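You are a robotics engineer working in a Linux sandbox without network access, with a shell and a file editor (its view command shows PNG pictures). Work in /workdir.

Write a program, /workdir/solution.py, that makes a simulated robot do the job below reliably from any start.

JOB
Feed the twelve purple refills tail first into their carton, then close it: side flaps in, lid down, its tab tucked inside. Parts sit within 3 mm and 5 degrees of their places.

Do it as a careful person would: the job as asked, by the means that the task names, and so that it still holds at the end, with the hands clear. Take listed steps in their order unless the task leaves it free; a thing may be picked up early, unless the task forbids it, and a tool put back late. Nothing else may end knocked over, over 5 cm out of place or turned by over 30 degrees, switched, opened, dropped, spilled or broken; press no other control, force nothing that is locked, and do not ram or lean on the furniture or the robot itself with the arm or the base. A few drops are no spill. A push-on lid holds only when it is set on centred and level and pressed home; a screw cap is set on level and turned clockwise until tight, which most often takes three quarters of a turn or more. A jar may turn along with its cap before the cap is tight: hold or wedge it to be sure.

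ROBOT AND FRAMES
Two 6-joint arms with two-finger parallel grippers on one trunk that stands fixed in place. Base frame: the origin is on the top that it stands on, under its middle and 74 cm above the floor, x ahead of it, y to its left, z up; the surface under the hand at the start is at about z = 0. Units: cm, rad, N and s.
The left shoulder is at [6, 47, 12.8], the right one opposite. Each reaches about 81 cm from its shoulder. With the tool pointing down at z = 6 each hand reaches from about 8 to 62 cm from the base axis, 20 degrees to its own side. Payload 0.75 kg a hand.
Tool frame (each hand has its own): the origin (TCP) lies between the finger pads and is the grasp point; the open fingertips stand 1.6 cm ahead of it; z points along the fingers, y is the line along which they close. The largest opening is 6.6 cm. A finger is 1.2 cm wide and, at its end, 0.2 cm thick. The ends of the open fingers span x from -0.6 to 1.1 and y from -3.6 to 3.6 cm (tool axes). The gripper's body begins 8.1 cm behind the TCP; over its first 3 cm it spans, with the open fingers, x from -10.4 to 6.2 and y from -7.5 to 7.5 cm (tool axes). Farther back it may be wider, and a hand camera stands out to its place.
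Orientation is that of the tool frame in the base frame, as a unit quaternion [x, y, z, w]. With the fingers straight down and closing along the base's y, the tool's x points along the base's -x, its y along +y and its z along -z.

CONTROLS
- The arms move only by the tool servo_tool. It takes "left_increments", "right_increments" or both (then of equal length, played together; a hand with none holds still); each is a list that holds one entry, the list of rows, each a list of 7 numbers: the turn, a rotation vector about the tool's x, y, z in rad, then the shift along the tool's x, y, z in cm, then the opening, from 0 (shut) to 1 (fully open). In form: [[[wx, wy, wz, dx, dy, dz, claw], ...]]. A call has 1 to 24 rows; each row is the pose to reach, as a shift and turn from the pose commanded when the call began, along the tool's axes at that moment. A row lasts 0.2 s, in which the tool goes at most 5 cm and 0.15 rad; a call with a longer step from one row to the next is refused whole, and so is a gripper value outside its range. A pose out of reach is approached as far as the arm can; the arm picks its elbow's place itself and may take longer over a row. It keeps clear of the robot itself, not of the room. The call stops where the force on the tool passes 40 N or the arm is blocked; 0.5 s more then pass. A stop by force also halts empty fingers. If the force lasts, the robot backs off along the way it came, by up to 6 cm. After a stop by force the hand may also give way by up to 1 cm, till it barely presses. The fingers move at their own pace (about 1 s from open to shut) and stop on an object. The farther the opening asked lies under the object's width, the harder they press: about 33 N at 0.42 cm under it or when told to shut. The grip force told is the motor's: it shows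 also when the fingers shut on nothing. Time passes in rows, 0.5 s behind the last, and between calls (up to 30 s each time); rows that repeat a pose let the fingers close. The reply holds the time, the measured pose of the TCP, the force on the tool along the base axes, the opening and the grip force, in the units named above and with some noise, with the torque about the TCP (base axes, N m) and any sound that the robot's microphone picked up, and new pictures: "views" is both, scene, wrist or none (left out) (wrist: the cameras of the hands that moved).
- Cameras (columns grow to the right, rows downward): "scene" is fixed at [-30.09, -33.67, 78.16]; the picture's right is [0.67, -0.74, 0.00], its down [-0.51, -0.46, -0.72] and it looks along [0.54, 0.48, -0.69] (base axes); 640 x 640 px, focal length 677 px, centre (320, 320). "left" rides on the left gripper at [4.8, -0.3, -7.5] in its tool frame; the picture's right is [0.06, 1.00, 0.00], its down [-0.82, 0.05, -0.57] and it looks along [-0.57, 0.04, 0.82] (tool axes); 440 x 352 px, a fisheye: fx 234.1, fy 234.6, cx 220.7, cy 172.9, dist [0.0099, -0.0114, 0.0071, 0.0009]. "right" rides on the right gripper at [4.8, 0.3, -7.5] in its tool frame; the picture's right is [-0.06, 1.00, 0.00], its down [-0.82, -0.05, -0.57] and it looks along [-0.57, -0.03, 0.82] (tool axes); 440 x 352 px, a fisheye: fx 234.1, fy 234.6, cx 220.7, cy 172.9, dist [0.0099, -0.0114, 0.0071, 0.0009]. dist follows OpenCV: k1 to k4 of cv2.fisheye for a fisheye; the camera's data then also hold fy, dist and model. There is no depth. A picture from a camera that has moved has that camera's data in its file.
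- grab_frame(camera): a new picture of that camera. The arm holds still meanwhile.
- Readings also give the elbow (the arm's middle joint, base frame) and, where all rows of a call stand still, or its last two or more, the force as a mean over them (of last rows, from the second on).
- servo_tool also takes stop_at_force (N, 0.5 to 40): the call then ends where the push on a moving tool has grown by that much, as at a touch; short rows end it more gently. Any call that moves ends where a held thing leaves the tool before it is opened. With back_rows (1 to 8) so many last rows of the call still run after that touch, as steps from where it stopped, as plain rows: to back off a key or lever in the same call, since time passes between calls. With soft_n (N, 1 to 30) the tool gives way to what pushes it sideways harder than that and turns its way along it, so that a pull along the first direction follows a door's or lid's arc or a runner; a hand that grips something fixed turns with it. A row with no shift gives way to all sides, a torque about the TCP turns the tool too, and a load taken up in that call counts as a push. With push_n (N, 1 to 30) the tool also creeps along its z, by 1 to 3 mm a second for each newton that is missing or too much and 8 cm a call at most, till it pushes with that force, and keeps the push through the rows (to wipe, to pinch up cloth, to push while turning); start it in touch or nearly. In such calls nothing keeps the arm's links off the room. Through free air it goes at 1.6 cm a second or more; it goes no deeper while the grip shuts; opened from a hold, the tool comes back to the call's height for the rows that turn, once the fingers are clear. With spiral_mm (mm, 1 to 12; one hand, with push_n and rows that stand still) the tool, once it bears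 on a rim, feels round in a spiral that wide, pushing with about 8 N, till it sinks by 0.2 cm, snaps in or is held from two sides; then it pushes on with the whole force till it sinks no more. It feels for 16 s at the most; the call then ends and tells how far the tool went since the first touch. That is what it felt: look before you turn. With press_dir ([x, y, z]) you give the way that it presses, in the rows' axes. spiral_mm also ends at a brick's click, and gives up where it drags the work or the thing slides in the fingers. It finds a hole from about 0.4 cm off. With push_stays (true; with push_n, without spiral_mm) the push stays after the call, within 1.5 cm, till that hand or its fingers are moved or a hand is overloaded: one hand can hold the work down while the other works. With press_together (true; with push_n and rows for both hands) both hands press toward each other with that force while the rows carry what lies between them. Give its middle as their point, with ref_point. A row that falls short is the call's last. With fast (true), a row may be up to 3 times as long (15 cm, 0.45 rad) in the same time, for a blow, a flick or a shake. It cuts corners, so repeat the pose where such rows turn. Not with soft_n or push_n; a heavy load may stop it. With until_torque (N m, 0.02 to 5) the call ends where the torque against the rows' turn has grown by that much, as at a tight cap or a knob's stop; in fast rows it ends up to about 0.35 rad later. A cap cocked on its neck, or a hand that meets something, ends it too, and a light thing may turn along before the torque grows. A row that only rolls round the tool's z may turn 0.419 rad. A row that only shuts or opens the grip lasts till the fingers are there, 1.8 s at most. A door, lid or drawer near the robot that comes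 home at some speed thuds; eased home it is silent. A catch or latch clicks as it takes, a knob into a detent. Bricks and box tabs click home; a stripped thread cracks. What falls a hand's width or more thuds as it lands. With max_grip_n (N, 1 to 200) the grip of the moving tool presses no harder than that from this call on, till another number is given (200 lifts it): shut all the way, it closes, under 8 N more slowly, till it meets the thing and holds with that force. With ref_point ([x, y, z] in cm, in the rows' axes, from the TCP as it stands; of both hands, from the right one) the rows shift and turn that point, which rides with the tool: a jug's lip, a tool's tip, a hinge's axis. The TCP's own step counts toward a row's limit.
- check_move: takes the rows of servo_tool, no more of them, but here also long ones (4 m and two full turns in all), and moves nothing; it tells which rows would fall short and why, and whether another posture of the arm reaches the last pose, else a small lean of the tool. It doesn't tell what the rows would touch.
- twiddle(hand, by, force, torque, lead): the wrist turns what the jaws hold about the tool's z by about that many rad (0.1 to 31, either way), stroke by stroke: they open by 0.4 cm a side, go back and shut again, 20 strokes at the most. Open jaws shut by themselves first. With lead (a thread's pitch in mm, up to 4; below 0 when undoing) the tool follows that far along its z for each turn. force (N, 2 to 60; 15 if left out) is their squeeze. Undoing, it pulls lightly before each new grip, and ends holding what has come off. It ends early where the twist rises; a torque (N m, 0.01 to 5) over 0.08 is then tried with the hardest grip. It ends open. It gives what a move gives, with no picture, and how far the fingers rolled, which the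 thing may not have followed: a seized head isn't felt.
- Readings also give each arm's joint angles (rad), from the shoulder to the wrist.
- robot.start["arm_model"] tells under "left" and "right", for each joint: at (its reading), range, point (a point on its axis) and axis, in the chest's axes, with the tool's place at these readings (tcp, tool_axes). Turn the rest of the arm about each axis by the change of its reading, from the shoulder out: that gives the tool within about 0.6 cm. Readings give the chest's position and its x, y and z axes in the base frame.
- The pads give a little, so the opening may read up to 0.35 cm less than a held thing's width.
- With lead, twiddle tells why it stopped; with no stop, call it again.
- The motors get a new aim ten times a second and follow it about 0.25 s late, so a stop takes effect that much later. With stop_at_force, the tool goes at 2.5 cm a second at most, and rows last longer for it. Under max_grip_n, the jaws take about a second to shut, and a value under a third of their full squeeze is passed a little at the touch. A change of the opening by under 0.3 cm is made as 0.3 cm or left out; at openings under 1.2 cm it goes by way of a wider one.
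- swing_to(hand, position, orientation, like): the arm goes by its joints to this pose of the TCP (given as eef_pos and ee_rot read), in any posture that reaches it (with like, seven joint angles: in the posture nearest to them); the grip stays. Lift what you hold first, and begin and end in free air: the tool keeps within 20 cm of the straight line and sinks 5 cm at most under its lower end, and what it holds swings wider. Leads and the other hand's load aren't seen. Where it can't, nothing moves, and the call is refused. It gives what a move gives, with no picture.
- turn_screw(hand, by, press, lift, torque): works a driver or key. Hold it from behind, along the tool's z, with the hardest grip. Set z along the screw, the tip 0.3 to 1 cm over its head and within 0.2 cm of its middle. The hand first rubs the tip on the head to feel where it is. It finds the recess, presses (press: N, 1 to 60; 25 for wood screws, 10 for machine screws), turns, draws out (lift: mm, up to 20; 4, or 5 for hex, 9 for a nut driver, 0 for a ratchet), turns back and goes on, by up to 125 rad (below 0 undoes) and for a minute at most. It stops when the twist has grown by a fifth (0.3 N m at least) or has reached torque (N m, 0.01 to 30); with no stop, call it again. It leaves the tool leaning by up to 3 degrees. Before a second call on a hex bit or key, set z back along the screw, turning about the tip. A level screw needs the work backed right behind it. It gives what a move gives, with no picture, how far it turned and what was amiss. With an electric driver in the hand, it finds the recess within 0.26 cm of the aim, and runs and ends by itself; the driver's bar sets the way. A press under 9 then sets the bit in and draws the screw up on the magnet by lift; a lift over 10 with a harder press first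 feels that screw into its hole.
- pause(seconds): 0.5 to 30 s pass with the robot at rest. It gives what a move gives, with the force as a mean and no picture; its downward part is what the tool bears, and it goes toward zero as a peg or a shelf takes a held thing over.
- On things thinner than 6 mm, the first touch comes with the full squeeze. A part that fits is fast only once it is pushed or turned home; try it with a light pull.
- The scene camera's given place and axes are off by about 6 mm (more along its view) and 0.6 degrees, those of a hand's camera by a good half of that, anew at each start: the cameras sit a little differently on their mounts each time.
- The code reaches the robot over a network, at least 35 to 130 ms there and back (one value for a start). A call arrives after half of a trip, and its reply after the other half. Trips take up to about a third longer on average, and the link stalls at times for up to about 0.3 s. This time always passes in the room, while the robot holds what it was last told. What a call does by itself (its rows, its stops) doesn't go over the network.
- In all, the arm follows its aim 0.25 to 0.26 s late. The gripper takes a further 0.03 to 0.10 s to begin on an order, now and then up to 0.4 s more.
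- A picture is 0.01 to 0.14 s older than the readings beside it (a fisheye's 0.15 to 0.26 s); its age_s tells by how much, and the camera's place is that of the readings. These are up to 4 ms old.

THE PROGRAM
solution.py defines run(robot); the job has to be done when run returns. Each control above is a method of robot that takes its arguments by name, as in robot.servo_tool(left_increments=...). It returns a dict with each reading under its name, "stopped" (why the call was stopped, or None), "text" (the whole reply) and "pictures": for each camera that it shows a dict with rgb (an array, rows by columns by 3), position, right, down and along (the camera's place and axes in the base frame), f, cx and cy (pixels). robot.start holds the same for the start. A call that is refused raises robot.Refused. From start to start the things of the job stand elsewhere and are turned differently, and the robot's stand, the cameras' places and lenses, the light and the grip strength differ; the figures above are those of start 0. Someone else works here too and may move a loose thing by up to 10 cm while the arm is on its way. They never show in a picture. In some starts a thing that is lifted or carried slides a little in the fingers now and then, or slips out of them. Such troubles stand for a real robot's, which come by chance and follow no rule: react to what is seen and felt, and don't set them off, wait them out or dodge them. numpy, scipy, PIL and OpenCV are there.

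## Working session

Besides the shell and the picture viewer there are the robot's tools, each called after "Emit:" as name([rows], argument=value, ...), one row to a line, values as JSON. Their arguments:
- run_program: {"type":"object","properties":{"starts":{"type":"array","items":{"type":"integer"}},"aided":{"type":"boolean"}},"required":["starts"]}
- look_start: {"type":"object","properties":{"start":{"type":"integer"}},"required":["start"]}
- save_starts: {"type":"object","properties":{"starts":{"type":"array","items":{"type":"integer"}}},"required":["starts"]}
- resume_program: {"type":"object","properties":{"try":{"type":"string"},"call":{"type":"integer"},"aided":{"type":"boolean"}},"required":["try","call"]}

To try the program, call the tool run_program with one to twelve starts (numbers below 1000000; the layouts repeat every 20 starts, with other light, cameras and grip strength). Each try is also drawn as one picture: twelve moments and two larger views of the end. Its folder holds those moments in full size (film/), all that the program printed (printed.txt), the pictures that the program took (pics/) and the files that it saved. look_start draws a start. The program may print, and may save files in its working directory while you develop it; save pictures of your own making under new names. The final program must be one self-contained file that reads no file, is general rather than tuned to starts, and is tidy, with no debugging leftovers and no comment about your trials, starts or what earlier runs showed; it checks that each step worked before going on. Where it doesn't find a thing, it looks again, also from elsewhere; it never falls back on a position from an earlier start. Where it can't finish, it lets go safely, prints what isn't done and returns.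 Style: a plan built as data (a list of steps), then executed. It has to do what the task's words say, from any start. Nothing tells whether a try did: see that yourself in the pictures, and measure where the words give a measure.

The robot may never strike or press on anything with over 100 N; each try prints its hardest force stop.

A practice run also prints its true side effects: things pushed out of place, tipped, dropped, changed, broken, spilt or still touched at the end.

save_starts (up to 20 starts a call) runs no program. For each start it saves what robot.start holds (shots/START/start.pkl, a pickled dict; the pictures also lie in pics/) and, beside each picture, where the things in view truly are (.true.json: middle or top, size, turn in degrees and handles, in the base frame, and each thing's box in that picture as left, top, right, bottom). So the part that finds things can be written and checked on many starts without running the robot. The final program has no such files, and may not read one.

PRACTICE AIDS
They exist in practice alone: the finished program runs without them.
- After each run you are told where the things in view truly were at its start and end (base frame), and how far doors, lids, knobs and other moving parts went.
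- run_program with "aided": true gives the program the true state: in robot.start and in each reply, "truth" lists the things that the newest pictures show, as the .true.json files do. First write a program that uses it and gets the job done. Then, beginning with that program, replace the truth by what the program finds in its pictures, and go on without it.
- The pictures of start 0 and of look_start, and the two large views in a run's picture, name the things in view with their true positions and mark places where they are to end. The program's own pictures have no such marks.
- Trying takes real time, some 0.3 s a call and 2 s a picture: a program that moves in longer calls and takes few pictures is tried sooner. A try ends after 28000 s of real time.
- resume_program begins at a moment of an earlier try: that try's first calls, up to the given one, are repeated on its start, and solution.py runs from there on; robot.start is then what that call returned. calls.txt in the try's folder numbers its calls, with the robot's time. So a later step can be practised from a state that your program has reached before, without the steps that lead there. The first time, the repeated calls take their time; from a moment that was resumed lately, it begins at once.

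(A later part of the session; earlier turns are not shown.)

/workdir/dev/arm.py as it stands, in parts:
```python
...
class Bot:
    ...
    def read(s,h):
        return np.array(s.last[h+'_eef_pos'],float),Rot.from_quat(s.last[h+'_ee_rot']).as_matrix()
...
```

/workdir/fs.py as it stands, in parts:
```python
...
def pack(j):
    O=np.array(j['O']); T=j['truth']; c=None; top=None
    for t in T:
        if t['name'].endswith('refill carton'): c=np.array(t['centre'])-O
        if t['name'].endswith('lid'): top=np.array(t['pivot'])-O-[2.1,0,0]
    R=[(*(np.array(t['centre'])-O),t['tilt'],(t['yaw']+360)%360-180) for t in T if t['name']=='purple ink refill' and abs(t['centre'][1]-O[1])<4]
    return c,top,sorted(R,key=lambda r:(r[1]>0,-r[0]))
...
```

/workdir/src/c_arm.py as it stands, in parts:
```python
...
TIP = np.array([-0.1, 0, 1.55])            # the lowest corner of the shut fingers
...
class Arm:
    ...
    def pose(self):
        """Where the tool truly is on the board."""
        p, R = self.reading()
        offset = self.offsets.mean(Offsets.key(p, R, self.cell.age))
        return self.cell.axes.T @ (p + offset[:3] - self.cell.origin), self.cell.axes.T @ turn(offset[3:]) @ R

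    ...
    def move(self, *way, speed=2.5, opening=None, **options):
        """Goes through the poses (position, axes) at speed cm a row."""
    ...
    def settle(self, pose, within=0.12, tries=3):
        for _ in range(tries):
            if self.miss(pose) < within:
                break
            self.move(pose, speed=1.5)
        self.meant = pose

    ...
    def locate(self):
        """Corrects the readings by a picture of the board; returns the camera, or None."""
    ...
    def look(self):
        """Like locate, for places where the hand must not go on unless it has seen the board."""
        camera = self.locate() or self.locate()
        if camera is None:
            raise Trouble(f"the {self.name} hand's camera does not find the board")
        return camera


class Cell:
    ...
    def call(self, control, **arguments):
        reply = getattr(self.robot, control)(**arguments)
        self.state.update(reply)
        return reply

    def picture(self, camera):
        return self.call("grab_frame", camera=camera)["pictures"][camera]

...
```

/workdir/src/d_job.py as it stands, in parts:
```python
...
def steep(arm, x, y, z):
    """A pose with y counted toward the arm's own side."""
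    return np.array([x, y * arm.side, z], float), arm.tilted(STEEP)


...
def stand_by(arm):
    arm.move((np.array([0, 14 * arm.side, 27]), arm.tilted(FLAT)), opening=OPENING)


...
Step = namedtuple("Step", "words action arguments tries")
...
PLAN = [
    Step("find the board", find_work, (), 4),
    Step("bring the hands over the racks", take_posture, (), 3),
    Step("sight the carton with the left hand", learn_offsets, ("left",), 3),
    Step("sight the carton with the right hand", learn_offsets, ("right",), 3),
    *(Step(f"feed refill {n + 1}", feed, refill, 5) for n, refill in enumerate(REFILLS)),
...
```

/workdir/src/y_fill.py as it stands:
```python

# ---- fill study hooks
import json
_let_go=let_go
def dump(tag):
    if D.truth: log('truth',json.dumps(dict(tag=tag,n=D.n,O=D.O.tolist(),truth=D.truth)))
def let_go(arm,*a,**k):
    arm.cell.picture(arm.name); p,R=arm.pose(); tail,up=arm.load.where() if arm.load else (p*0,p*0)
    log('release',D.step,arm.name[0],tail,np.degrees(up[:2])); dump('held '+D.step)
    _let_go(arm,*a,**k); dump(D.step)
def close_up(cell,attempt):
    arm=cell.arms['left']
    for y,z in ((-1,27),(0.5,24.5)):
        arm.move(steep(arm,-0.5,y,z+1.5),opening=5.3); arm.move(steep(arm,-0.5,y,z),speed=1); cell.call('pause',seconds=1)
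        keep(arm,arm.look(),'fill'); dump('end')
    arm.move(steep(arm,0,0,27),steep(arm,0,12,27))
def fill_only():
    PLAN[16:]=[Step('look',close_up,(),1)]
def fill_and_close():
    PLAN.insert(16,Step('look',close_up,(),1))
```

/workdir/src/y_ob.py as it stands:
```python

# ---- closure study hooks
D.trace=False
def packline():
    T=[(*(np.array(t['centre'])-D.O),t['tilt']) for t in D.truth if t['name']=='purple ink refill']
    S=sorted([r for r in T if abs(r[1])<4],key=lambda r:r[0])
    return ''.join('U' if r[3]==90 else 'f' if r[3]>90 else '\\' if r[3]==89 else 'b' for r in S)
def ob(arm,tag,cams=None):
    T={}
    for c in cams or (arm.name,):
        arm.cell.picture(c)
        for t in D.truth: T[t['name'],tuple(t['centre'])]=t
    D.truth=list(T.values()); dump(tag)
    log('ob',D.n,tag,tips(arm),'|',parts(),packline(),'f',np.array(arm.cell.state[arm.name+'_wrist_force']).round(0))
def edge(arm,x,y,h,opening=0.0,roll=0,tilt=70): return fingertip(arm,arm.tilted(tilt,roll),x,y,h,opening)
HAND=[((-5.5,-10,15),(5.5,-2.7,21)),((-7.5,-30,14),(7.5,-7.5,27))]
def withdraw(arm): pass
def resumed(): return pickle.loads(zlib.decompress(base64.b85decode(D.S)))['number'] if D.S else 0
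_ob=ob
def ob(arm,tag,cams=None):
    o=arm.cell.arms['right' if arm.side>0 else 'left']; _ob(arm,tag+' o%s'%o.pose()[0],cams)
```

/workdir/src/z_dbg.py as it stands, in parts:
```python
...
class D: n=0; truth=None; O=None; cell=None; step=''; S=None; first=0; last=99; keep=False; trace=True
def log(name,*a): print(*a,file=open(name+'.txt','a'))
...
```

```bash
cd /workdir; python3 - <<'E'
import json
from fs import *
for l in open('runs/063_start1021/truth.txt'):
    j=json.loads(l); c,top,R=pack(j); R=sorted(R,key=lambda r:(r[1]>1.2,-r[0]))
    print(j['tag'][:9],'c',None if c is None else c.round(1),'t',None if top is None else top[:2].round(1),' '.join('%.1f|%d'%(r[0],r[3]) for r in R))
E
```

```text
outside F c [ 0.   0.1 10.7] t [-0.1  0. ] 1.9|90 1.7|90 1.3|90 0.7|90 0.4|90 -0.1|90 -0.7|90 -1.3|90 1.1|90 -0.3|90 -1.0|90 -1.8|90
around F[ c [ 0.   1.1 10.7] t [-0.   1.1] 2.0|90 1.4|90 0.8|90 0.0|90 -0.6|90 -1.2|90 1.8|90 1.1|90 0.4|90 -0.3|90 -1.0|90 -1.7|90
rolled F[ c [ 0.   1.2 10.7] t [-0.   1.2] 2.0|90 1.3|90 0.8|90 -0.1|90 -0.6|90 -1.3|90 1.7|90 1.1|90 0.4|90 -0.3|90 -1.0|90 -1.7|90
6N F[-3.6 c [ 0.3  1.2 10.7] t [0.2 1.2] 2.3|90 1.6|90 1.1|90 0.2|90 -0.4|90 -1.0|90 2.0|90 1.4|90 0.7|90 0.0|90 -0.7|90 -1.4|90
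20N F[-3. c [ 0.4  1.2 10.7] t [0.4 1.2] 2.4|90 1.8|90 1.2|90 0.4|90 -0.2|90 -0.8|90 2.1|90 1.5|90 0.8|90 0.1|90 -0.6|90 -1.3|90
push 1.0  c [ 0.4  1.2 10.7] t [0.4 1.2] 2.4|90 1.8|90 1.2|90 0.4|90 -0.2|90 -0.8|90 2.1|90 1.5|90 0.8|90 0.1|90 -0.6|90
push 1.3  c [ 0.5  1.2 10.7] t [0.6 1.2] 2.5|89 1.9|89 1.3|89 0.5|89 -0.1|89 -0.7|89 2.2|89 1.6|89 0.9|89 0.2|89 -0.5|89
push 1.6  c [ 0.6  1.2 10.8] t [0.8 1.2] 2.6|89 2.1|88 1.5|88 0.7|88 0.2|88 -0.4|87 2.4|88 1.9|88 1.1|88 0.5|88 -0.2|87 -0.8|86
push 2.0  c [ 0.7  1.2 10.8] t [1.  1.2] 2.6|88 2.1|88 1.6|87 0.8|87 0.2|87 -0.4|87 2.4|88 1.9|87 1.2|87 0.5|87 -0.2|87 -0.7|86
back o[-1 c [ 0.4  1.2 10.7] t [0.3 1.2] 2.4|90 1.7|90 1.2|90 0.3|90 -0.3|90 -0.9|90 2.1|90 1.5|90 0.8|90 0.1|90 -0.7|90
push -1.0 c [ 0.4  1.2 10.7] t [0.3 1.2] 2.4|90 1.7|90 1.2|90 0.3|90 -0.2|90 -0.9|90 2.1|90 1.5|90 0.8|90 0.1|90 -0.6|90
push -1.3 c [ 0.4  1.2 10.7] t [0.3 1.2] 2.4|90 1.7|90 1.2|90 0.3|90 -0.2|90 -0.9|90 2.1|90 1.5|90 0.8|90 0.1|90 -0.6|90
push -1.6 c [ 0.4  1.2 10.7] t [0.3 1.2] 2.4|90 1.8|90 1.2|90 0.3|90 -0.2|90 -0.9|90 2.1|90 1.5|90 0.8|90 0.1|90 -0.6|90
push -2.0 c [ 0.3  1.2 10.7] t [0.1 1.3] 2.3|91 1.7|91 1.1|91 0.3|91 -0.3|91 -0.9|91 2.1|91 1.4|91 0.7|91 0.0|91 -0.7|91
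back o[-1 c [ 0.6  1.2 10.7] t [0.5 1.2] 1.8|95 1.2|94 0.7|94 -0.1|94 -0.6|93 -1.1|92 1.6|95 1.0|94 0.3|94 -0.4|93
```

```bash
cd /workdir; ./st.sh 057_start1384 16; cat >> src/y_ob.py <<'E'
def rows():
    T=[(*(np.array(t['centre'])-D.O),t['tilt']) for t in D.truth if t['name']=='purple ink refill']
    S=sorted([r for r in T if abs(r[1])<4],key=lambda r:(r[1]>0,-r[0]))
    ch=lambda t:'U' if t==90 else 'f' if t>90 else str(90-t)
    return ''.join(ch(r[3]) for r in S if r[1]<=0)+' '+''.join(ch(r[3]) for r in S if r[1]>0)
def peek(cell,tag,cam='left',wait=1.0):
    if wait: cell.call('pause',seconds=wait)
    cell.picture(cam); dump(tag); return rows()
E
cat > src/e45.py <<'E'
def kick(cell,attempt):
    L,R=cell.arms.values()
    L.move(steep(L,0,0,27),opening=5.3); L.look(); log('kick','start',peek(cell,'start'))
    at=lambda x,y=1.6:edge(R,x,y,-2.2,0,0,68)
    stand_by(R); R.look(); R.move(at(-4.5,7),opening=0); R.locate(); R.move(at(-4.5),speed=.7); R.locate(); R.settle(at(-4.0))
    for v in (1,2,3,4,5,6,7,8,10,3,4,5,6,7):
        R.move(at(-3.0),speed=.3); R.move(at(-1.9),speed=.1); a=peek(cell,'tilted'); top=[t['pivot'][0]-D.O[0]-2.1 for t in D.truth if t['name'].endswith('lid')]; x=(R.pose()[0]+R.pose()[1]@TIP)[0]
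        R.move(at(-1.9-.2*v*np.ceil(12/v)+1e-3),speed=.2*v)
        log('kick','v',v,'x %.2f top %.1f'%(x,top[0]),a,'->',peek(cell,'v%g'%v))
PLAN[16:]=[Step('kick',kick,(),1)]
E
./mk.sh a_geo.py b_board.py c_arm.py d_job.py z_dbg.py s_state.py y_fill.py y_ob.py e45.py; python3 -c "import ast;ast.parse(open('solution.py').read())"; ls runs/057*/state_16*
```

```text
/workdir/runs/057_start1384/state_16_460.txt
runs/057_start1021/state_16_443.txt
runs/057_start1384/state_16_460.txt
runs/057_start3013/state_16_517.txt
```

```bash
cd /workdir; ls; ls src; cat mk.sh; cat src/e45.py; wc -l src/*.py solution.py
```

```text
__pycache__
ba.pkl
ba.py
cl.sh
dev
dump.py
fs.py
fu.py
hs.py
ik.py
lib.py
mk.sh
mont.py
ob2.py
obs.py
ov.py
pics
runs
shots
show.py
solution.py
src
src_old1
src_old2
src_old3
st.sh
start0
t1.py
t10.py
t11.py
t12.py
t13.py
t14.py
t15.py
t16.py
t17.py
t18.py
t19.py
t2.py
t20.py
t21.py
t22.py
t23.py
t24.py
t25.py
t26.py
t27.py
t28.py
t29.py
t3.py
t30.py
t31.py
t32.py
t33.py
t34.py
t35.py
t36.py
t37.py
t38.py
t39.py
t4.py
t40.py
t41.py
t42.py
t43.py
t44.py
t5.py
t6.py
t7.py
t8.py
t9.py
tv.py
v
a_geo.py
b_board.py
c_arm.py
closure_ok.txt
d_job.py
e10.py
e11.py
e12.py
e13.py
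e14.py
e15.py
e16.py
e17.py
e18.py
e19.py
e20.py
e21.py
e22.py
e23.py
e24.py
e25.py
e26.py
e27.py
e28.py
e29.py
e30.py
e31.py
e32.py
e33.py
e34.py
e35.py
e36.py
e37.py
e38.py
e39.py
e40.py
e41.py
e42.py
e43.py
e44.py
e45.py
e5.py
e7.py
e8.py
e9.py
s_state.py
y_close.py
y_fill.py
y_ob.py
z_dbg.py
#!/bin/sh
cd /workdir/src; cat "$@" > ../solution.py
def kick(cell,attempt):
    L,R=cell.arms.values()
    L.move(steep(L,0,0,27),opening=5.3); L.look(); log('kick','start',peek(cell,'start'))
    at=lambda x,y=1.6:edge(R,x,y,-2.2,0,0,68)
    stand_by(R); R.look(); R.move(at(-4.5,7),opening=0); R.locate(); R.move(at(-4.5),speed=.7); R.locate(); R.settle(at(-4.0))
    for v in (1,2,3,4,5,6,7,8,10,3,4,5,6,7):
        R.move(at(-3.0),speed=.3); R.move(at(-1.9),speed=.1); a=peek(cell,'tilted'); top=[t['pivot'][0]-D.O[0]-2.1 for t in D.truth if t['name'].endswith('lid')]; x=(R.pose()[0]+R.pose()[1]@TIP)[0]
        R.move(at(-1.9-.2*v*np.ceil(12/v)+1e-3),speed=.2*v)
        log('kick','v',v,'x %.2f top %.1f'%(x,top[0]),a,'->',peek(cell,'v%g'%v))
PLAN[16:]=[Step('kick',kick,(),1)]
   126 src/a_geo.py
   193 src/b_board.py
   318 src/c_arm.py
   420 src/d_job.py
    54 src/e10.py
    17 src/e11.py
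    42 src/e12.py
    19 src/e13.py
    58 src/e14.py
    59 src/e15.py
     9 src/e16.py
    17 src/e17.py
    18 src/e18.py
    12 src/e19.py
    16 src/e20.py
    15 src/e21.py
    19 src/e22.py
    58 src/e23.py
    85 src/e24.py
    23 src/e25.py
    22 src/e26.py
    13 src/e27.py
    79 src/e28.py
    10 src/e29.py
     1 src/e30.py
     9 src/e31.py
     1 src/e32.py
    16 src/e33.py
    16 src/e34.py
    45 src/e35.py
    56 src/e36.py
    34 src/e37.py
    17 src/e38.py
    14 src/e39.py
    56 src/e40.py
    66 src/e41.py
    22 src/e42.py
    21 src/e43.py
    23 src/e44.py
    10 src/e45.py
    45 src/e5.py
    29 src/e7.py
    34 src/e8.py
    19 src/e9.py
     1 src/s_state.py
    34 src/y_close.py
    20 src/y_fill.py
    29 src/y_ob.py
   114 src/z_dbg.py
  1231 solution.py
  3665 total
```

```bash
cd /workdir; cat src/a_geo.py src/c_arm.py
```

```text
"""Feeds twelve refills into their carton and closes it.

All poses are given in the frame of the work board: its origin is on the table under the carton,
x points to the lid's hinge, y along the racks, z up. Lengths are in cm.
"""
import copy
from collections import namedtuple
from contextlib import suppress

import cv2
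import numpy as np
from scipy.linalg import block_diag
from scipy.ndimage import map_coordinates
from scipy.spatial.distance import cdist
from scipy.spatial.transform import Rotation

# ---------------------------------------------------------------- geometry


def unit(v):
    return np.asarray(v, float) / np.linalg.norm(v)


def turn(rotvec):
    return cv2.Rodrigues(np.asarray(rotvec, float))[0]


def turn_of(R):
    return Rotation.from_matrix(R).as_rotvec()


def axes(z, x):
    z = unit(z)
    x = unit(np.asarray(x, float) - z * np.dot(x, z))
    return np.stack([x, np.cross(z, x), z], 1)


class Camera:
    """A pinhole or fisheye camera at position p with axes R (right, down, along)."""

    def __init__(self, picture):
        self.rgb = picture["rgb"]
        self.p = np.array(picture["position"], float)
        self.R = axes(picture["along"], picture["right"])
        self.f = np.array([picture["f"], picture.get("fy", picture["f"])], float)
        self.c = np.array([picture["cx"], picture["cy"]], float)
        self.k = np.array(picture["dist"], float) if picture.get("model") == "fisheye" else None

    def at(self, p, R):
        other = copy.copy(self)
        other.p, other.R = p, R
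        return other

    def nudged(self, step):
        return self.at(self.p + step[:3], turn(step[3:]) @ self.R)

    def _bulge(self, angle):
        return np.polyval([*self.k[::-1], 1], angle * angle)

    def project(self, points):
        q = (np.asarray(points, float) - self.p) @ self.R
        if self.k is None:
            return q[..., :2] / q[..., 2:] * self.f + self.c
        r = np.linalg.norm(q[..., :2], axis=-1, keepdims=True) + 1e-12
        angle = np.arctan2(r, q[..., 2:])
        return q[..., :2] / r * angle * self._bulge(angle) * self.f + self.c

    def rays(self, pixels):
        m = (np.asarray(pixels, float) - self.c) / self.f
        if self.k is None:
            d = np.concatenate([m, np.ones_like(m[..., :1])], -1)
        else:
            r = np.linalg.norm(m, axis=-1, keepdims=True) + 1e-12
            angle = r
            for _ in range(5):
                angle = r / self._bulge(angle)
            d = np.concatenate([m / r * np.sin(angle), np.cos(angle)], -1)
        return d @ self.R.T / np.linalg.norm(d, axis=-1, keepdims=True)

    def normals(self, points, tangents):
        """Pixels of points on edges, the edges' normals there, and their pixels per cm."""
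        uv = self.project(points)
        t = (self.project(points + 0.02 * tangents) - uv) / 0.02
        scale = np.linalg.norm(t, axis=1) + 1e-9
        return uv, np.stack([-t[:, 1], t[:, 0]], 1) / scale[:, None], scale

    def slopes(self, points, normals):
        """How far points move along their normals in the picture as the camera is nudged."""
        uv = self.project(points)
        return np.stack([((self.nudged(e * 1e-4).project(points) - uv) * normals).sum(1) / 1e-4
                         for e in np.eye(6)], 1)


def sample(image, uv):
    return map_coordinates(image, [uv[..., 1], uv[..., 0]], order=1, mode="nearest")


def blurred(image, sigma=0.7):
    return cv2.GaussianBlur(image.astype(np.float32), (0, 0), sigma)


def warmth(rgb):
    """Red less blue: high on wood, low on the mat."""
    image = blurred(rgb)
    return image[..., 0] - image[..., 2]


def steepest_rise(image, uv, normals, reach):
    """Offset along each normal of the steepest rise of the image, and its height."""
    s = np.arange(-reach - 1, reach + 1.01, 0.5)
    profile = sample(image, uv[:, None] + s[None, :, None] * normals[:, None])
    rise, s = profile[:, 4:] - profile[:, :-4], s[2:-2]
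    j = np.clip((rise * (1 - 0.3 * (s / reach) ** 2)).argmax(1), 1, len(s) - 2)
    a, b, c = (rise[np.arange(len(j)), j + i] for i in (-1, 0, 1))
    return s[j] + 0.5 * np.clip(0.5 * (a - c) / np.minimum(a - 2 * b + c, -1e-6), -1, 1), b


def robust_step(slopes, offsets, scale, stiffness, strain):
    """The step that explains the offsets, outliers aside, against a prior already off by strain."""
    step = np.zeros(slopes.shape[1])
    for _ in range(8):
        w = 1 / (1 + ((offsets - slopes @ step) / scale) ** 2)
        step = np.linalg.solve(slopes.T @ (slopes * w[:, None]) + stiffness,
                               slopes.T @ (w * offsets) - stiffness @ strain)
    return step, offsets - slopes @ step


# ---------------------------------------------------------------- the arms

OPENING = 6.6
# A finger's outline as its hand's camera sees it, wide open, in the tool frame.
FINGER = np.array([[1.852, 5.299, -3.171], [0.858, 3.332, 1.637], [-0.105, 3.286, 1.532], [-2.067, 3.772, -4.5]])
TIP = np.array([-0.1, 0, 1.55])            # the lowest corner of the shut fingers
POSTURE = [0.8, -0.4, 0, 2.0, 0.5, 0.9, 2.3]
DEAD_BAND = np.array([4, 8, 5.5, 3.5, 3.5, 3.5]) * 1e-3   # rad that a joint trails its aim by friction
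SAG = 1.0                  # by which a hand hangs under its aim


class Trouble(Exception):
    """A step could not be done."""


class Dropped(Trouble):
    """The refill has left the fingers."""


def fit_fingers(given, brightness):
    """A hand camera laid onto the outline of its open fingers, and the share of the worse one that matches."""
    points, tangents = [], []
    for side in (1, -1):
        corners = FINGER * [1, side, 1]
        for i, (first, last, count) in enumerate([(0.05, 0.92, 14), (0.25, 0.75, 5), (0.04, 0.95, 24)]):
            edge = corners[i + 1] - corners[i]
            points += [corners[i] + t * edge for t in np.linspace(first, last, count)]
            tangents += [side * unit(edge)] * count
    points, tangents = np.array(points), np.array(tangents)
    stiffness = np.diag(1 / np.array([0.9, 0.9, 1.2, 0.0105, 0.0105, 0.0105]) ** 2)
    strain = np.zeros(6)
    for reach in (20, 12, 6, 3, 2):
        camera = given.nudged(strain)
        uv, n, _ = camera.normals(points, tangents)
        offset, rise = steepest_rise(np.sqrt(brightness), uv, n, reach)
        good = rise > 0.3 * np.median(rise)
        step, rest = robust_step(camera.slopes(points[good], n[good]), offset[good],
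                                 max(0.5, reach / 5), stiffness, strain)
        strain = strain + step
    good[good] = abs(rest) < 0.7
    return given.nudged(strain), good.reshape(2, -1).mean(1).min()


def past_fingers(mount, width):
    """1 where a hand's camera sees past its own fingers, else 0."""
    height, breadth = mount.rgb.shape[:2]
    free = np.ones((height, breadth), np.uint8)
    for side, far in ((1, breadth + 50), (-1, -50)):
        a, b, c, d = (FINGER - [0, (OPENING - width) / 2, 0]) * [1, side, 1]
        uv = mount.project([a, (a + b) / 2, b, c, d, d + 0.45 * (d - c)])
        corners = np.vstack([[far, uv[0, 1] - 12], uv[0] - [0, 10], uv[1:],
                             [uv[-1, 0], height + 50], [far, height + 50]])
        cv2.fillPoly(free, [np.round(corners).astype(np.int32)], 0)
    return cv2.erode(free, np.ones((9, 9), np.uint8)).astype(np.float32)


class Offsets:
    """How far a hand truly is from its readings (a shift and a turn, base frame).

    This is a smooth function of the hand's pose, learnt from all its pictures as a Gaussian
    process. The board may drift meanwhile; its age counts how far it may have done so.
    """

    SPREAD = np.diag(np.array([1.2, 1.2, 1.2, 0.05, 0.05, 0.05]) ** 2)
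    DRIFT = np.diag(np.array([0.01, 0.01, 0, 0, 0, 0.0002]) ** 2)

    def __init__(self):
        self.seen, self.firmness, self.pull = np.zeros((0, 13)), [], []
        self.weights, self.gain = np.zeros(0), np.zeros((0, 0))

    @staticmethod
    def key(p, R, age):
        return np.r_[p / 40, R.ravel() / 1.8, age][None]

    def kernel(self, a, b):
        d = cdist(a[:, :12], b[:, :12])
        smooth = 1 + np.exp(-d * d / 2) + 0.003 * np.exp(-3 * d)
        return np.kron(smooth, self.SPREAD) + np.kron(np.minimum.outer(a[:, 12], b[:, 12]), self.DRIFT)

    def mean(self, key):
        return self.kernel(key, self.seen) @ self.weights

    def doubt(self, key):
        k = self.kernel(key, self.seen)
        return self.kernel(key, key) - k @ self.gain @ k.T

    def learn(self, key, offset, firmness):
        """Takes in the offset that a picture gave when weighed against what was known."""
        self.pull.append(firmness @ offset + np.linalg.solve(self.doubt(key), offset - self.mean(key)))
        self.firmness.append(firmness)
        self.seen = np.vstack([self.seen, key])
        firm = block_diag(*self.firmness)
        inverse = np.linalg.inv(np.eye(len(firm)) + firm @ self.kernel(self.seen, self.seen))
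        self.weights, self.gain = inverse @ np.concatenate(self.pull), inverse @ firm


class Arm:
    """One arm, steered in the board's frame. Its camera tells how far the readings are off."""

    def __init__(self, cell, name):
        self.cell, self.name = cell, name
        self.side = 1 if name == "left" else -1
        start = cell.robot.start
        self.model = {key: np.array(value) for key, value in start["arm_model"][name].items()}
        camera, (p, R) = Camera(start["pictures"][name]), self.reading()
        self.given = self.mount = camera.at(R.T @ (camera.p - p), R.T @ camera.R)
        self.brightest = blurred(camera.rgb).mean(2)
        self.offsets = Offsets()
        self.aim, self.slack, self.opening = self.reading(), np.zeros(6), OPENING
        self.meant = None          # where the last move led, had nothing held the tool back
        self.load = None

    def reading(self):
        state = self.cell.state
        return (np.array(state[self.name + "_eef_pos"], float),
                Rotation.from_quat(state[self.name + "_ee_rot"]).as_matrix())

    def width(self):
        return self.cell.state[self.name + "_grip_width"]

    def joints(self):
        return np.array(self.cell.state[self.name + "_joint angles"], float)

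    def pose(self):
        """Where the tool truly is on the board."""
        p, R = self.reading()
        offset = self.offsets.mean(Offsets.key(p, R, self.cell.age))
        return self.cell.axes.T @ (p + offset[:3] - self.cell.origin), self.cell.axes.T @ turn(offset[3:]) @ R

    def as_read(self, p, R):
        """What the readings are where the tool truly is at this pose on the board."""
        true = read = self.cell.origin + self.cell.axes @ p, self.cell.axes @ R
        for _ in range(3):
            offset = self.offsets.mean(Offsets.key(*read, self.cell.age))
            read = true[0] - offset[:3], turn(-offset[3:]) @ true[1]
        return read

    def tilted(self, tilt, roll=0.0):
        """Fingers closing along x, leaning by tilt toward this arm, their ends swung to +x by roll."""
        s, c = np.sin(np.radians(tilt)), np.cos(np.radians(tilt))
        return turn([0, -np.radians(roll), 0]) @ axes([0, -self.side * s, -c], [0, -self.side * c, s])

    def jacobian(self, joints):
        model, R, t, lines = self.model, np.eye(3), np.zeros(3), []
        for axis, point, angle in zip(model["axis"], model["point"], joints - model["at"]):
            lines.append((R @ axis, R @ point + t))
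            step = turn(axis * angle)
            t, R = t + R @ (point - step @ point), R @ step
        tcp = R @ model["tcp"] + t
        return np.array([np.r_[np.cross(a, tcp - o), a] for a, o in lines if a.any()]).T

    def aims(self, start, way, speed, least=1):
        """Aims that lead the tool from start (as read) along the way, each joint's friction allowed for."""
        joints = self.joints()
        driven = self.model["axis"].any(1)
        p, R = start
        lead, lead_turn, slack = self.aim[0] - p, self.aim[1] @ R.T, self.slack
        for goal, goal_R in (self.as_read(*pose) for pose in way):
            step = np.r_[goal - p, turn_of(goal_R @ R.T)]
            count = max(least, int(max(np.linalg.norm(step[:3]) / speed, np.linalg.norm(step[3:]) / 0.1)) + 1)
            for _ in range(count):
                p, R = p + step[:3] / count, turn(step[3:] / count) @ R
                J = self.jacobian(joints)
                change = np.linalg.lstsq(J, step / count, rcond=1e-4)[0]
                joints[driven] += change
                slack = np.where(abs(change) * count > 0.001, DEAD_BAND * np.sign(change), slack)
                extra = J @ (slack - self.slack)
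                yield p + lead + extra[:3], turn(extra[3:]) @ lead_turn @ R, slack

    def play(self, aims, openings=None, **options):
        """Sends the aims, with an opening in cm for each; False where card sliding off a finger cut that short."""
        steps = list(zip(aims, openings or [self.opening] * len(aims)))
        for i in range(0, len(steps), 24):
            p0, R0 = self.aim
            part = steps[i:i + 24]
            rows = [np.r_[turn_of(R0.T @ R), R0.T @ (p - p0), opening / OPENING].tolist() for (p, R, _), opening in part]
            stopped = self.cell.call("servo_tool", **{self.name + "_increments": [rows]}, **options)["stopped"]
            (p, R, self.slack), self.opening = part[-1]
            self.aim = self.reading() if stopped else (p, R)
            if stopped:
                self.meant = self.pose()
                if "held thing" not in stopped:
                    raise Trouble(stopped)
                if self.load is not None:
                    raise Dropped("the refill has slipped out")
                arm = self.cell.arms["left" if "left hand" in stopped else "right"]
                arm.aim = p, R = arm.reading()
                arm.play([(p + [0, 0, SAG], R, arm.slack)] * 2)
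                return False
        return True

    def move(self, *way, speed=2.5, opening=None, **options):
        """Goes through the poses (position, axes) at speed cm a row."""
        if opening is not None:
            self.opening = opening
        aims = list(self.aims(self.reading(), way, speed))
        self.meant = way[-1]
        if not self.play(aims + aims[-1:], **options):
            self.move(way[-1], speed=speed)

    def glide(self, pose, opening=0.0, pressing=False, **options):
        """Goes slowly to the pose, the opening in step. A pressing tool does not make up for its lag."""
        aims = list(self.aims(self.as_read(*self.meant) if pressing else self.reading(), [pose], 1.0, 6))
        openings = np.linspace(self.opening, opening, len(aims) + 1)[1:].tolist()
        self.meant = pose
        if not self.play(aims + aims[-1:], openings + [opening], **options):
            self.move(pose, speed=0.5)

    def miss(self, pose):
        """How far the tool is from the pose, in cm, a turn counted at 15 cm from it."""
        p, R = self.pose()
        return max(np.linalg.norm(p - pose[0]), 15 * np.linalg.norm(turn_of(pose[1] @ R.T)))

    def settle(self, pose, within=0.12, tries=3):
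        for _ in range(tries):
            if self.miss(pose) < within:
                break
            self.move(pose, speed=1.5)
        self.meant = pose

    def creep(self, point, goal):
        """Edges a point of the tool frame to an x and y by shoulder and elbow, which slip least."""
        for _ in range(16):
            p, R = self.pose()
            gap = goal - (p + R @ point)[:2]
            if abs(gap).max() < 0.07:
                break
            J = self.jacobian(self.joints())[:, [0, 2]]
            motion = self.cell.axes.T @ (J[:3] + np.cross(J[3:].T, self.reading()[1] @ point).T)
            change = np.linalg.solve(motion[:2], gap)
            change = np.where(abs(change) > 0.001, np.clip(change, -0.003, 0.003), 0)
            slack = self.slack.copy()
            slack[[0, 2]] = np.where(change, DEAD_BAND[[0, 2]] * np.sign(change), slack[[0, 2]])
            step = J @ (change + 0.3 * (slack - self.slack)[[0, 2]])
            self.play([(self.aim[0] + step[:3], turn(step[3:]) @ self.aim[1], slack)] * 2)

    def grip(self, opening, rows=4, **options):
        self.opening = opening
        self.play([(*self.aim, self.slack)] * rows, **options)

    def swing(self, pose):
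        p, R = self.as_read(*pose)
        self.cell.call("swing_to", hand=self.name, position=p.tolist(), like=POSTURE,
                       orientation=Rotation.from_matrix(R).as_quat().tolist())
        self.cell.call("pause", seconds=1)
        self.aim, self.slack = (p, R), np.zeros(6)

    def calibrate(self):
        """Finds how the camera sits on the hand. Only the fingers stay dark in all pictures."""
        self.brightest = np.maximum(self.brightest, blurred(self.camera().rgb).mean(2))
        self.mount, match = fit_fingers(self.given, self.brightest)
        if match < 0.7:
            raise Trouble(f"the {self.name} hand's camera does not make out its fingers")

    def camera(self):
        """A new picture, placed on the board by the readings."""
        p, R = self.pose()
        return Camera(self.cell.picture(self.name)).at(p + R @ self.mount.p, R @ self.mount.R)

    def locate(self):
        """Corrects the readings by a picture of the board; returns the camera, or None."""
        cell, guess = self.cell, self.camera()
        p, R = self.reading()
        key, free = Offsets.key(p, R, cell.age), past_fingers(self.mount, self.width())
        to_nudge = np.kron(np.eye(2), cell.axes.T)
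        to_nudge[:3, 3:] = cell.axes.T @ np.cross(np.eye(3), R @ self.mount.p).T
        doubt = to_nudge @ self.offsets.doubt(key) @ to_nudge.T
        span = min(9, int(np.degrees(3 * np.sqrt(doubt.diagonal()[3:].max()))))
        start = aim(guess, cell.slots, free, span) if span > 1 else guess
        camera, match, firmness = fit_board(start, cell.slots, free, guess, EDGE_NOISE ** 2 * np.linalg.inv(doubt))
        if match < 0.6:
            return None
        true_R = cell.axes @ camera.R @ self.mount.R.T
        offset = np.r_[cell.origin + cell.axes @ camera.p - true_R @ self.mount.p - p, turn_of(true_R @ R.T)]
        self.offsets.learn(key, offset, to_nudge.T @ firmness @ to_nudge / EDGE_NOISE ** 2)
        cell.age += 1
        return camera

    def look(self):
        """Like locate, for places where the hand must not go on unless it has seen the board."""
        camera = self.locate() or self.locate()
        if camera is None:
            raise Trouble(f"the {self.name} hand's camera does not find the board")
        return camera


class Cell:
    """The robot, its newest readings and what is known of the board."""

    def __init__(self, robot):
        self.robot, self.state = robot, dict(robot.start)
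        self.origin, self.axes, self.view = np.zeros(3), np.eye(3), None
        self.slots, self.age = list(SLOTS), 0
        self.arms = {name: Arm(self, name) for name in ("left", "right")}

    def call(self, control, **arguments):
        reply = getattr(self.robot, control)(**arguments)
        self.state.update(reply)
        return reply

    def picture(self, camera):
        return self.call("grab_frame", camera=camera)["pictures"][camera]

    def survey(self):
        """A new scene picture placed in the board's frame, which follows the board where that has moved."""
        camera, known = Camera(self.picture("scene")), self.view
        view = find_board(camera, self.slots, known)
        if view is None:
            return known and camera.at(known.p, known.R)
        ends = np.array([[0, 22, 6], [0, -22, 6]])
        moved = known is not None and abs(view.project(ends) - known.project(ends)).max() > 2.5
        if known is None or moved:
            self.view, (self.origin, self.axes) = view, board_frame(camera, view)
        if moved:
            self.age += 2500
            raise Trouble("the board has moved")
        return view
```

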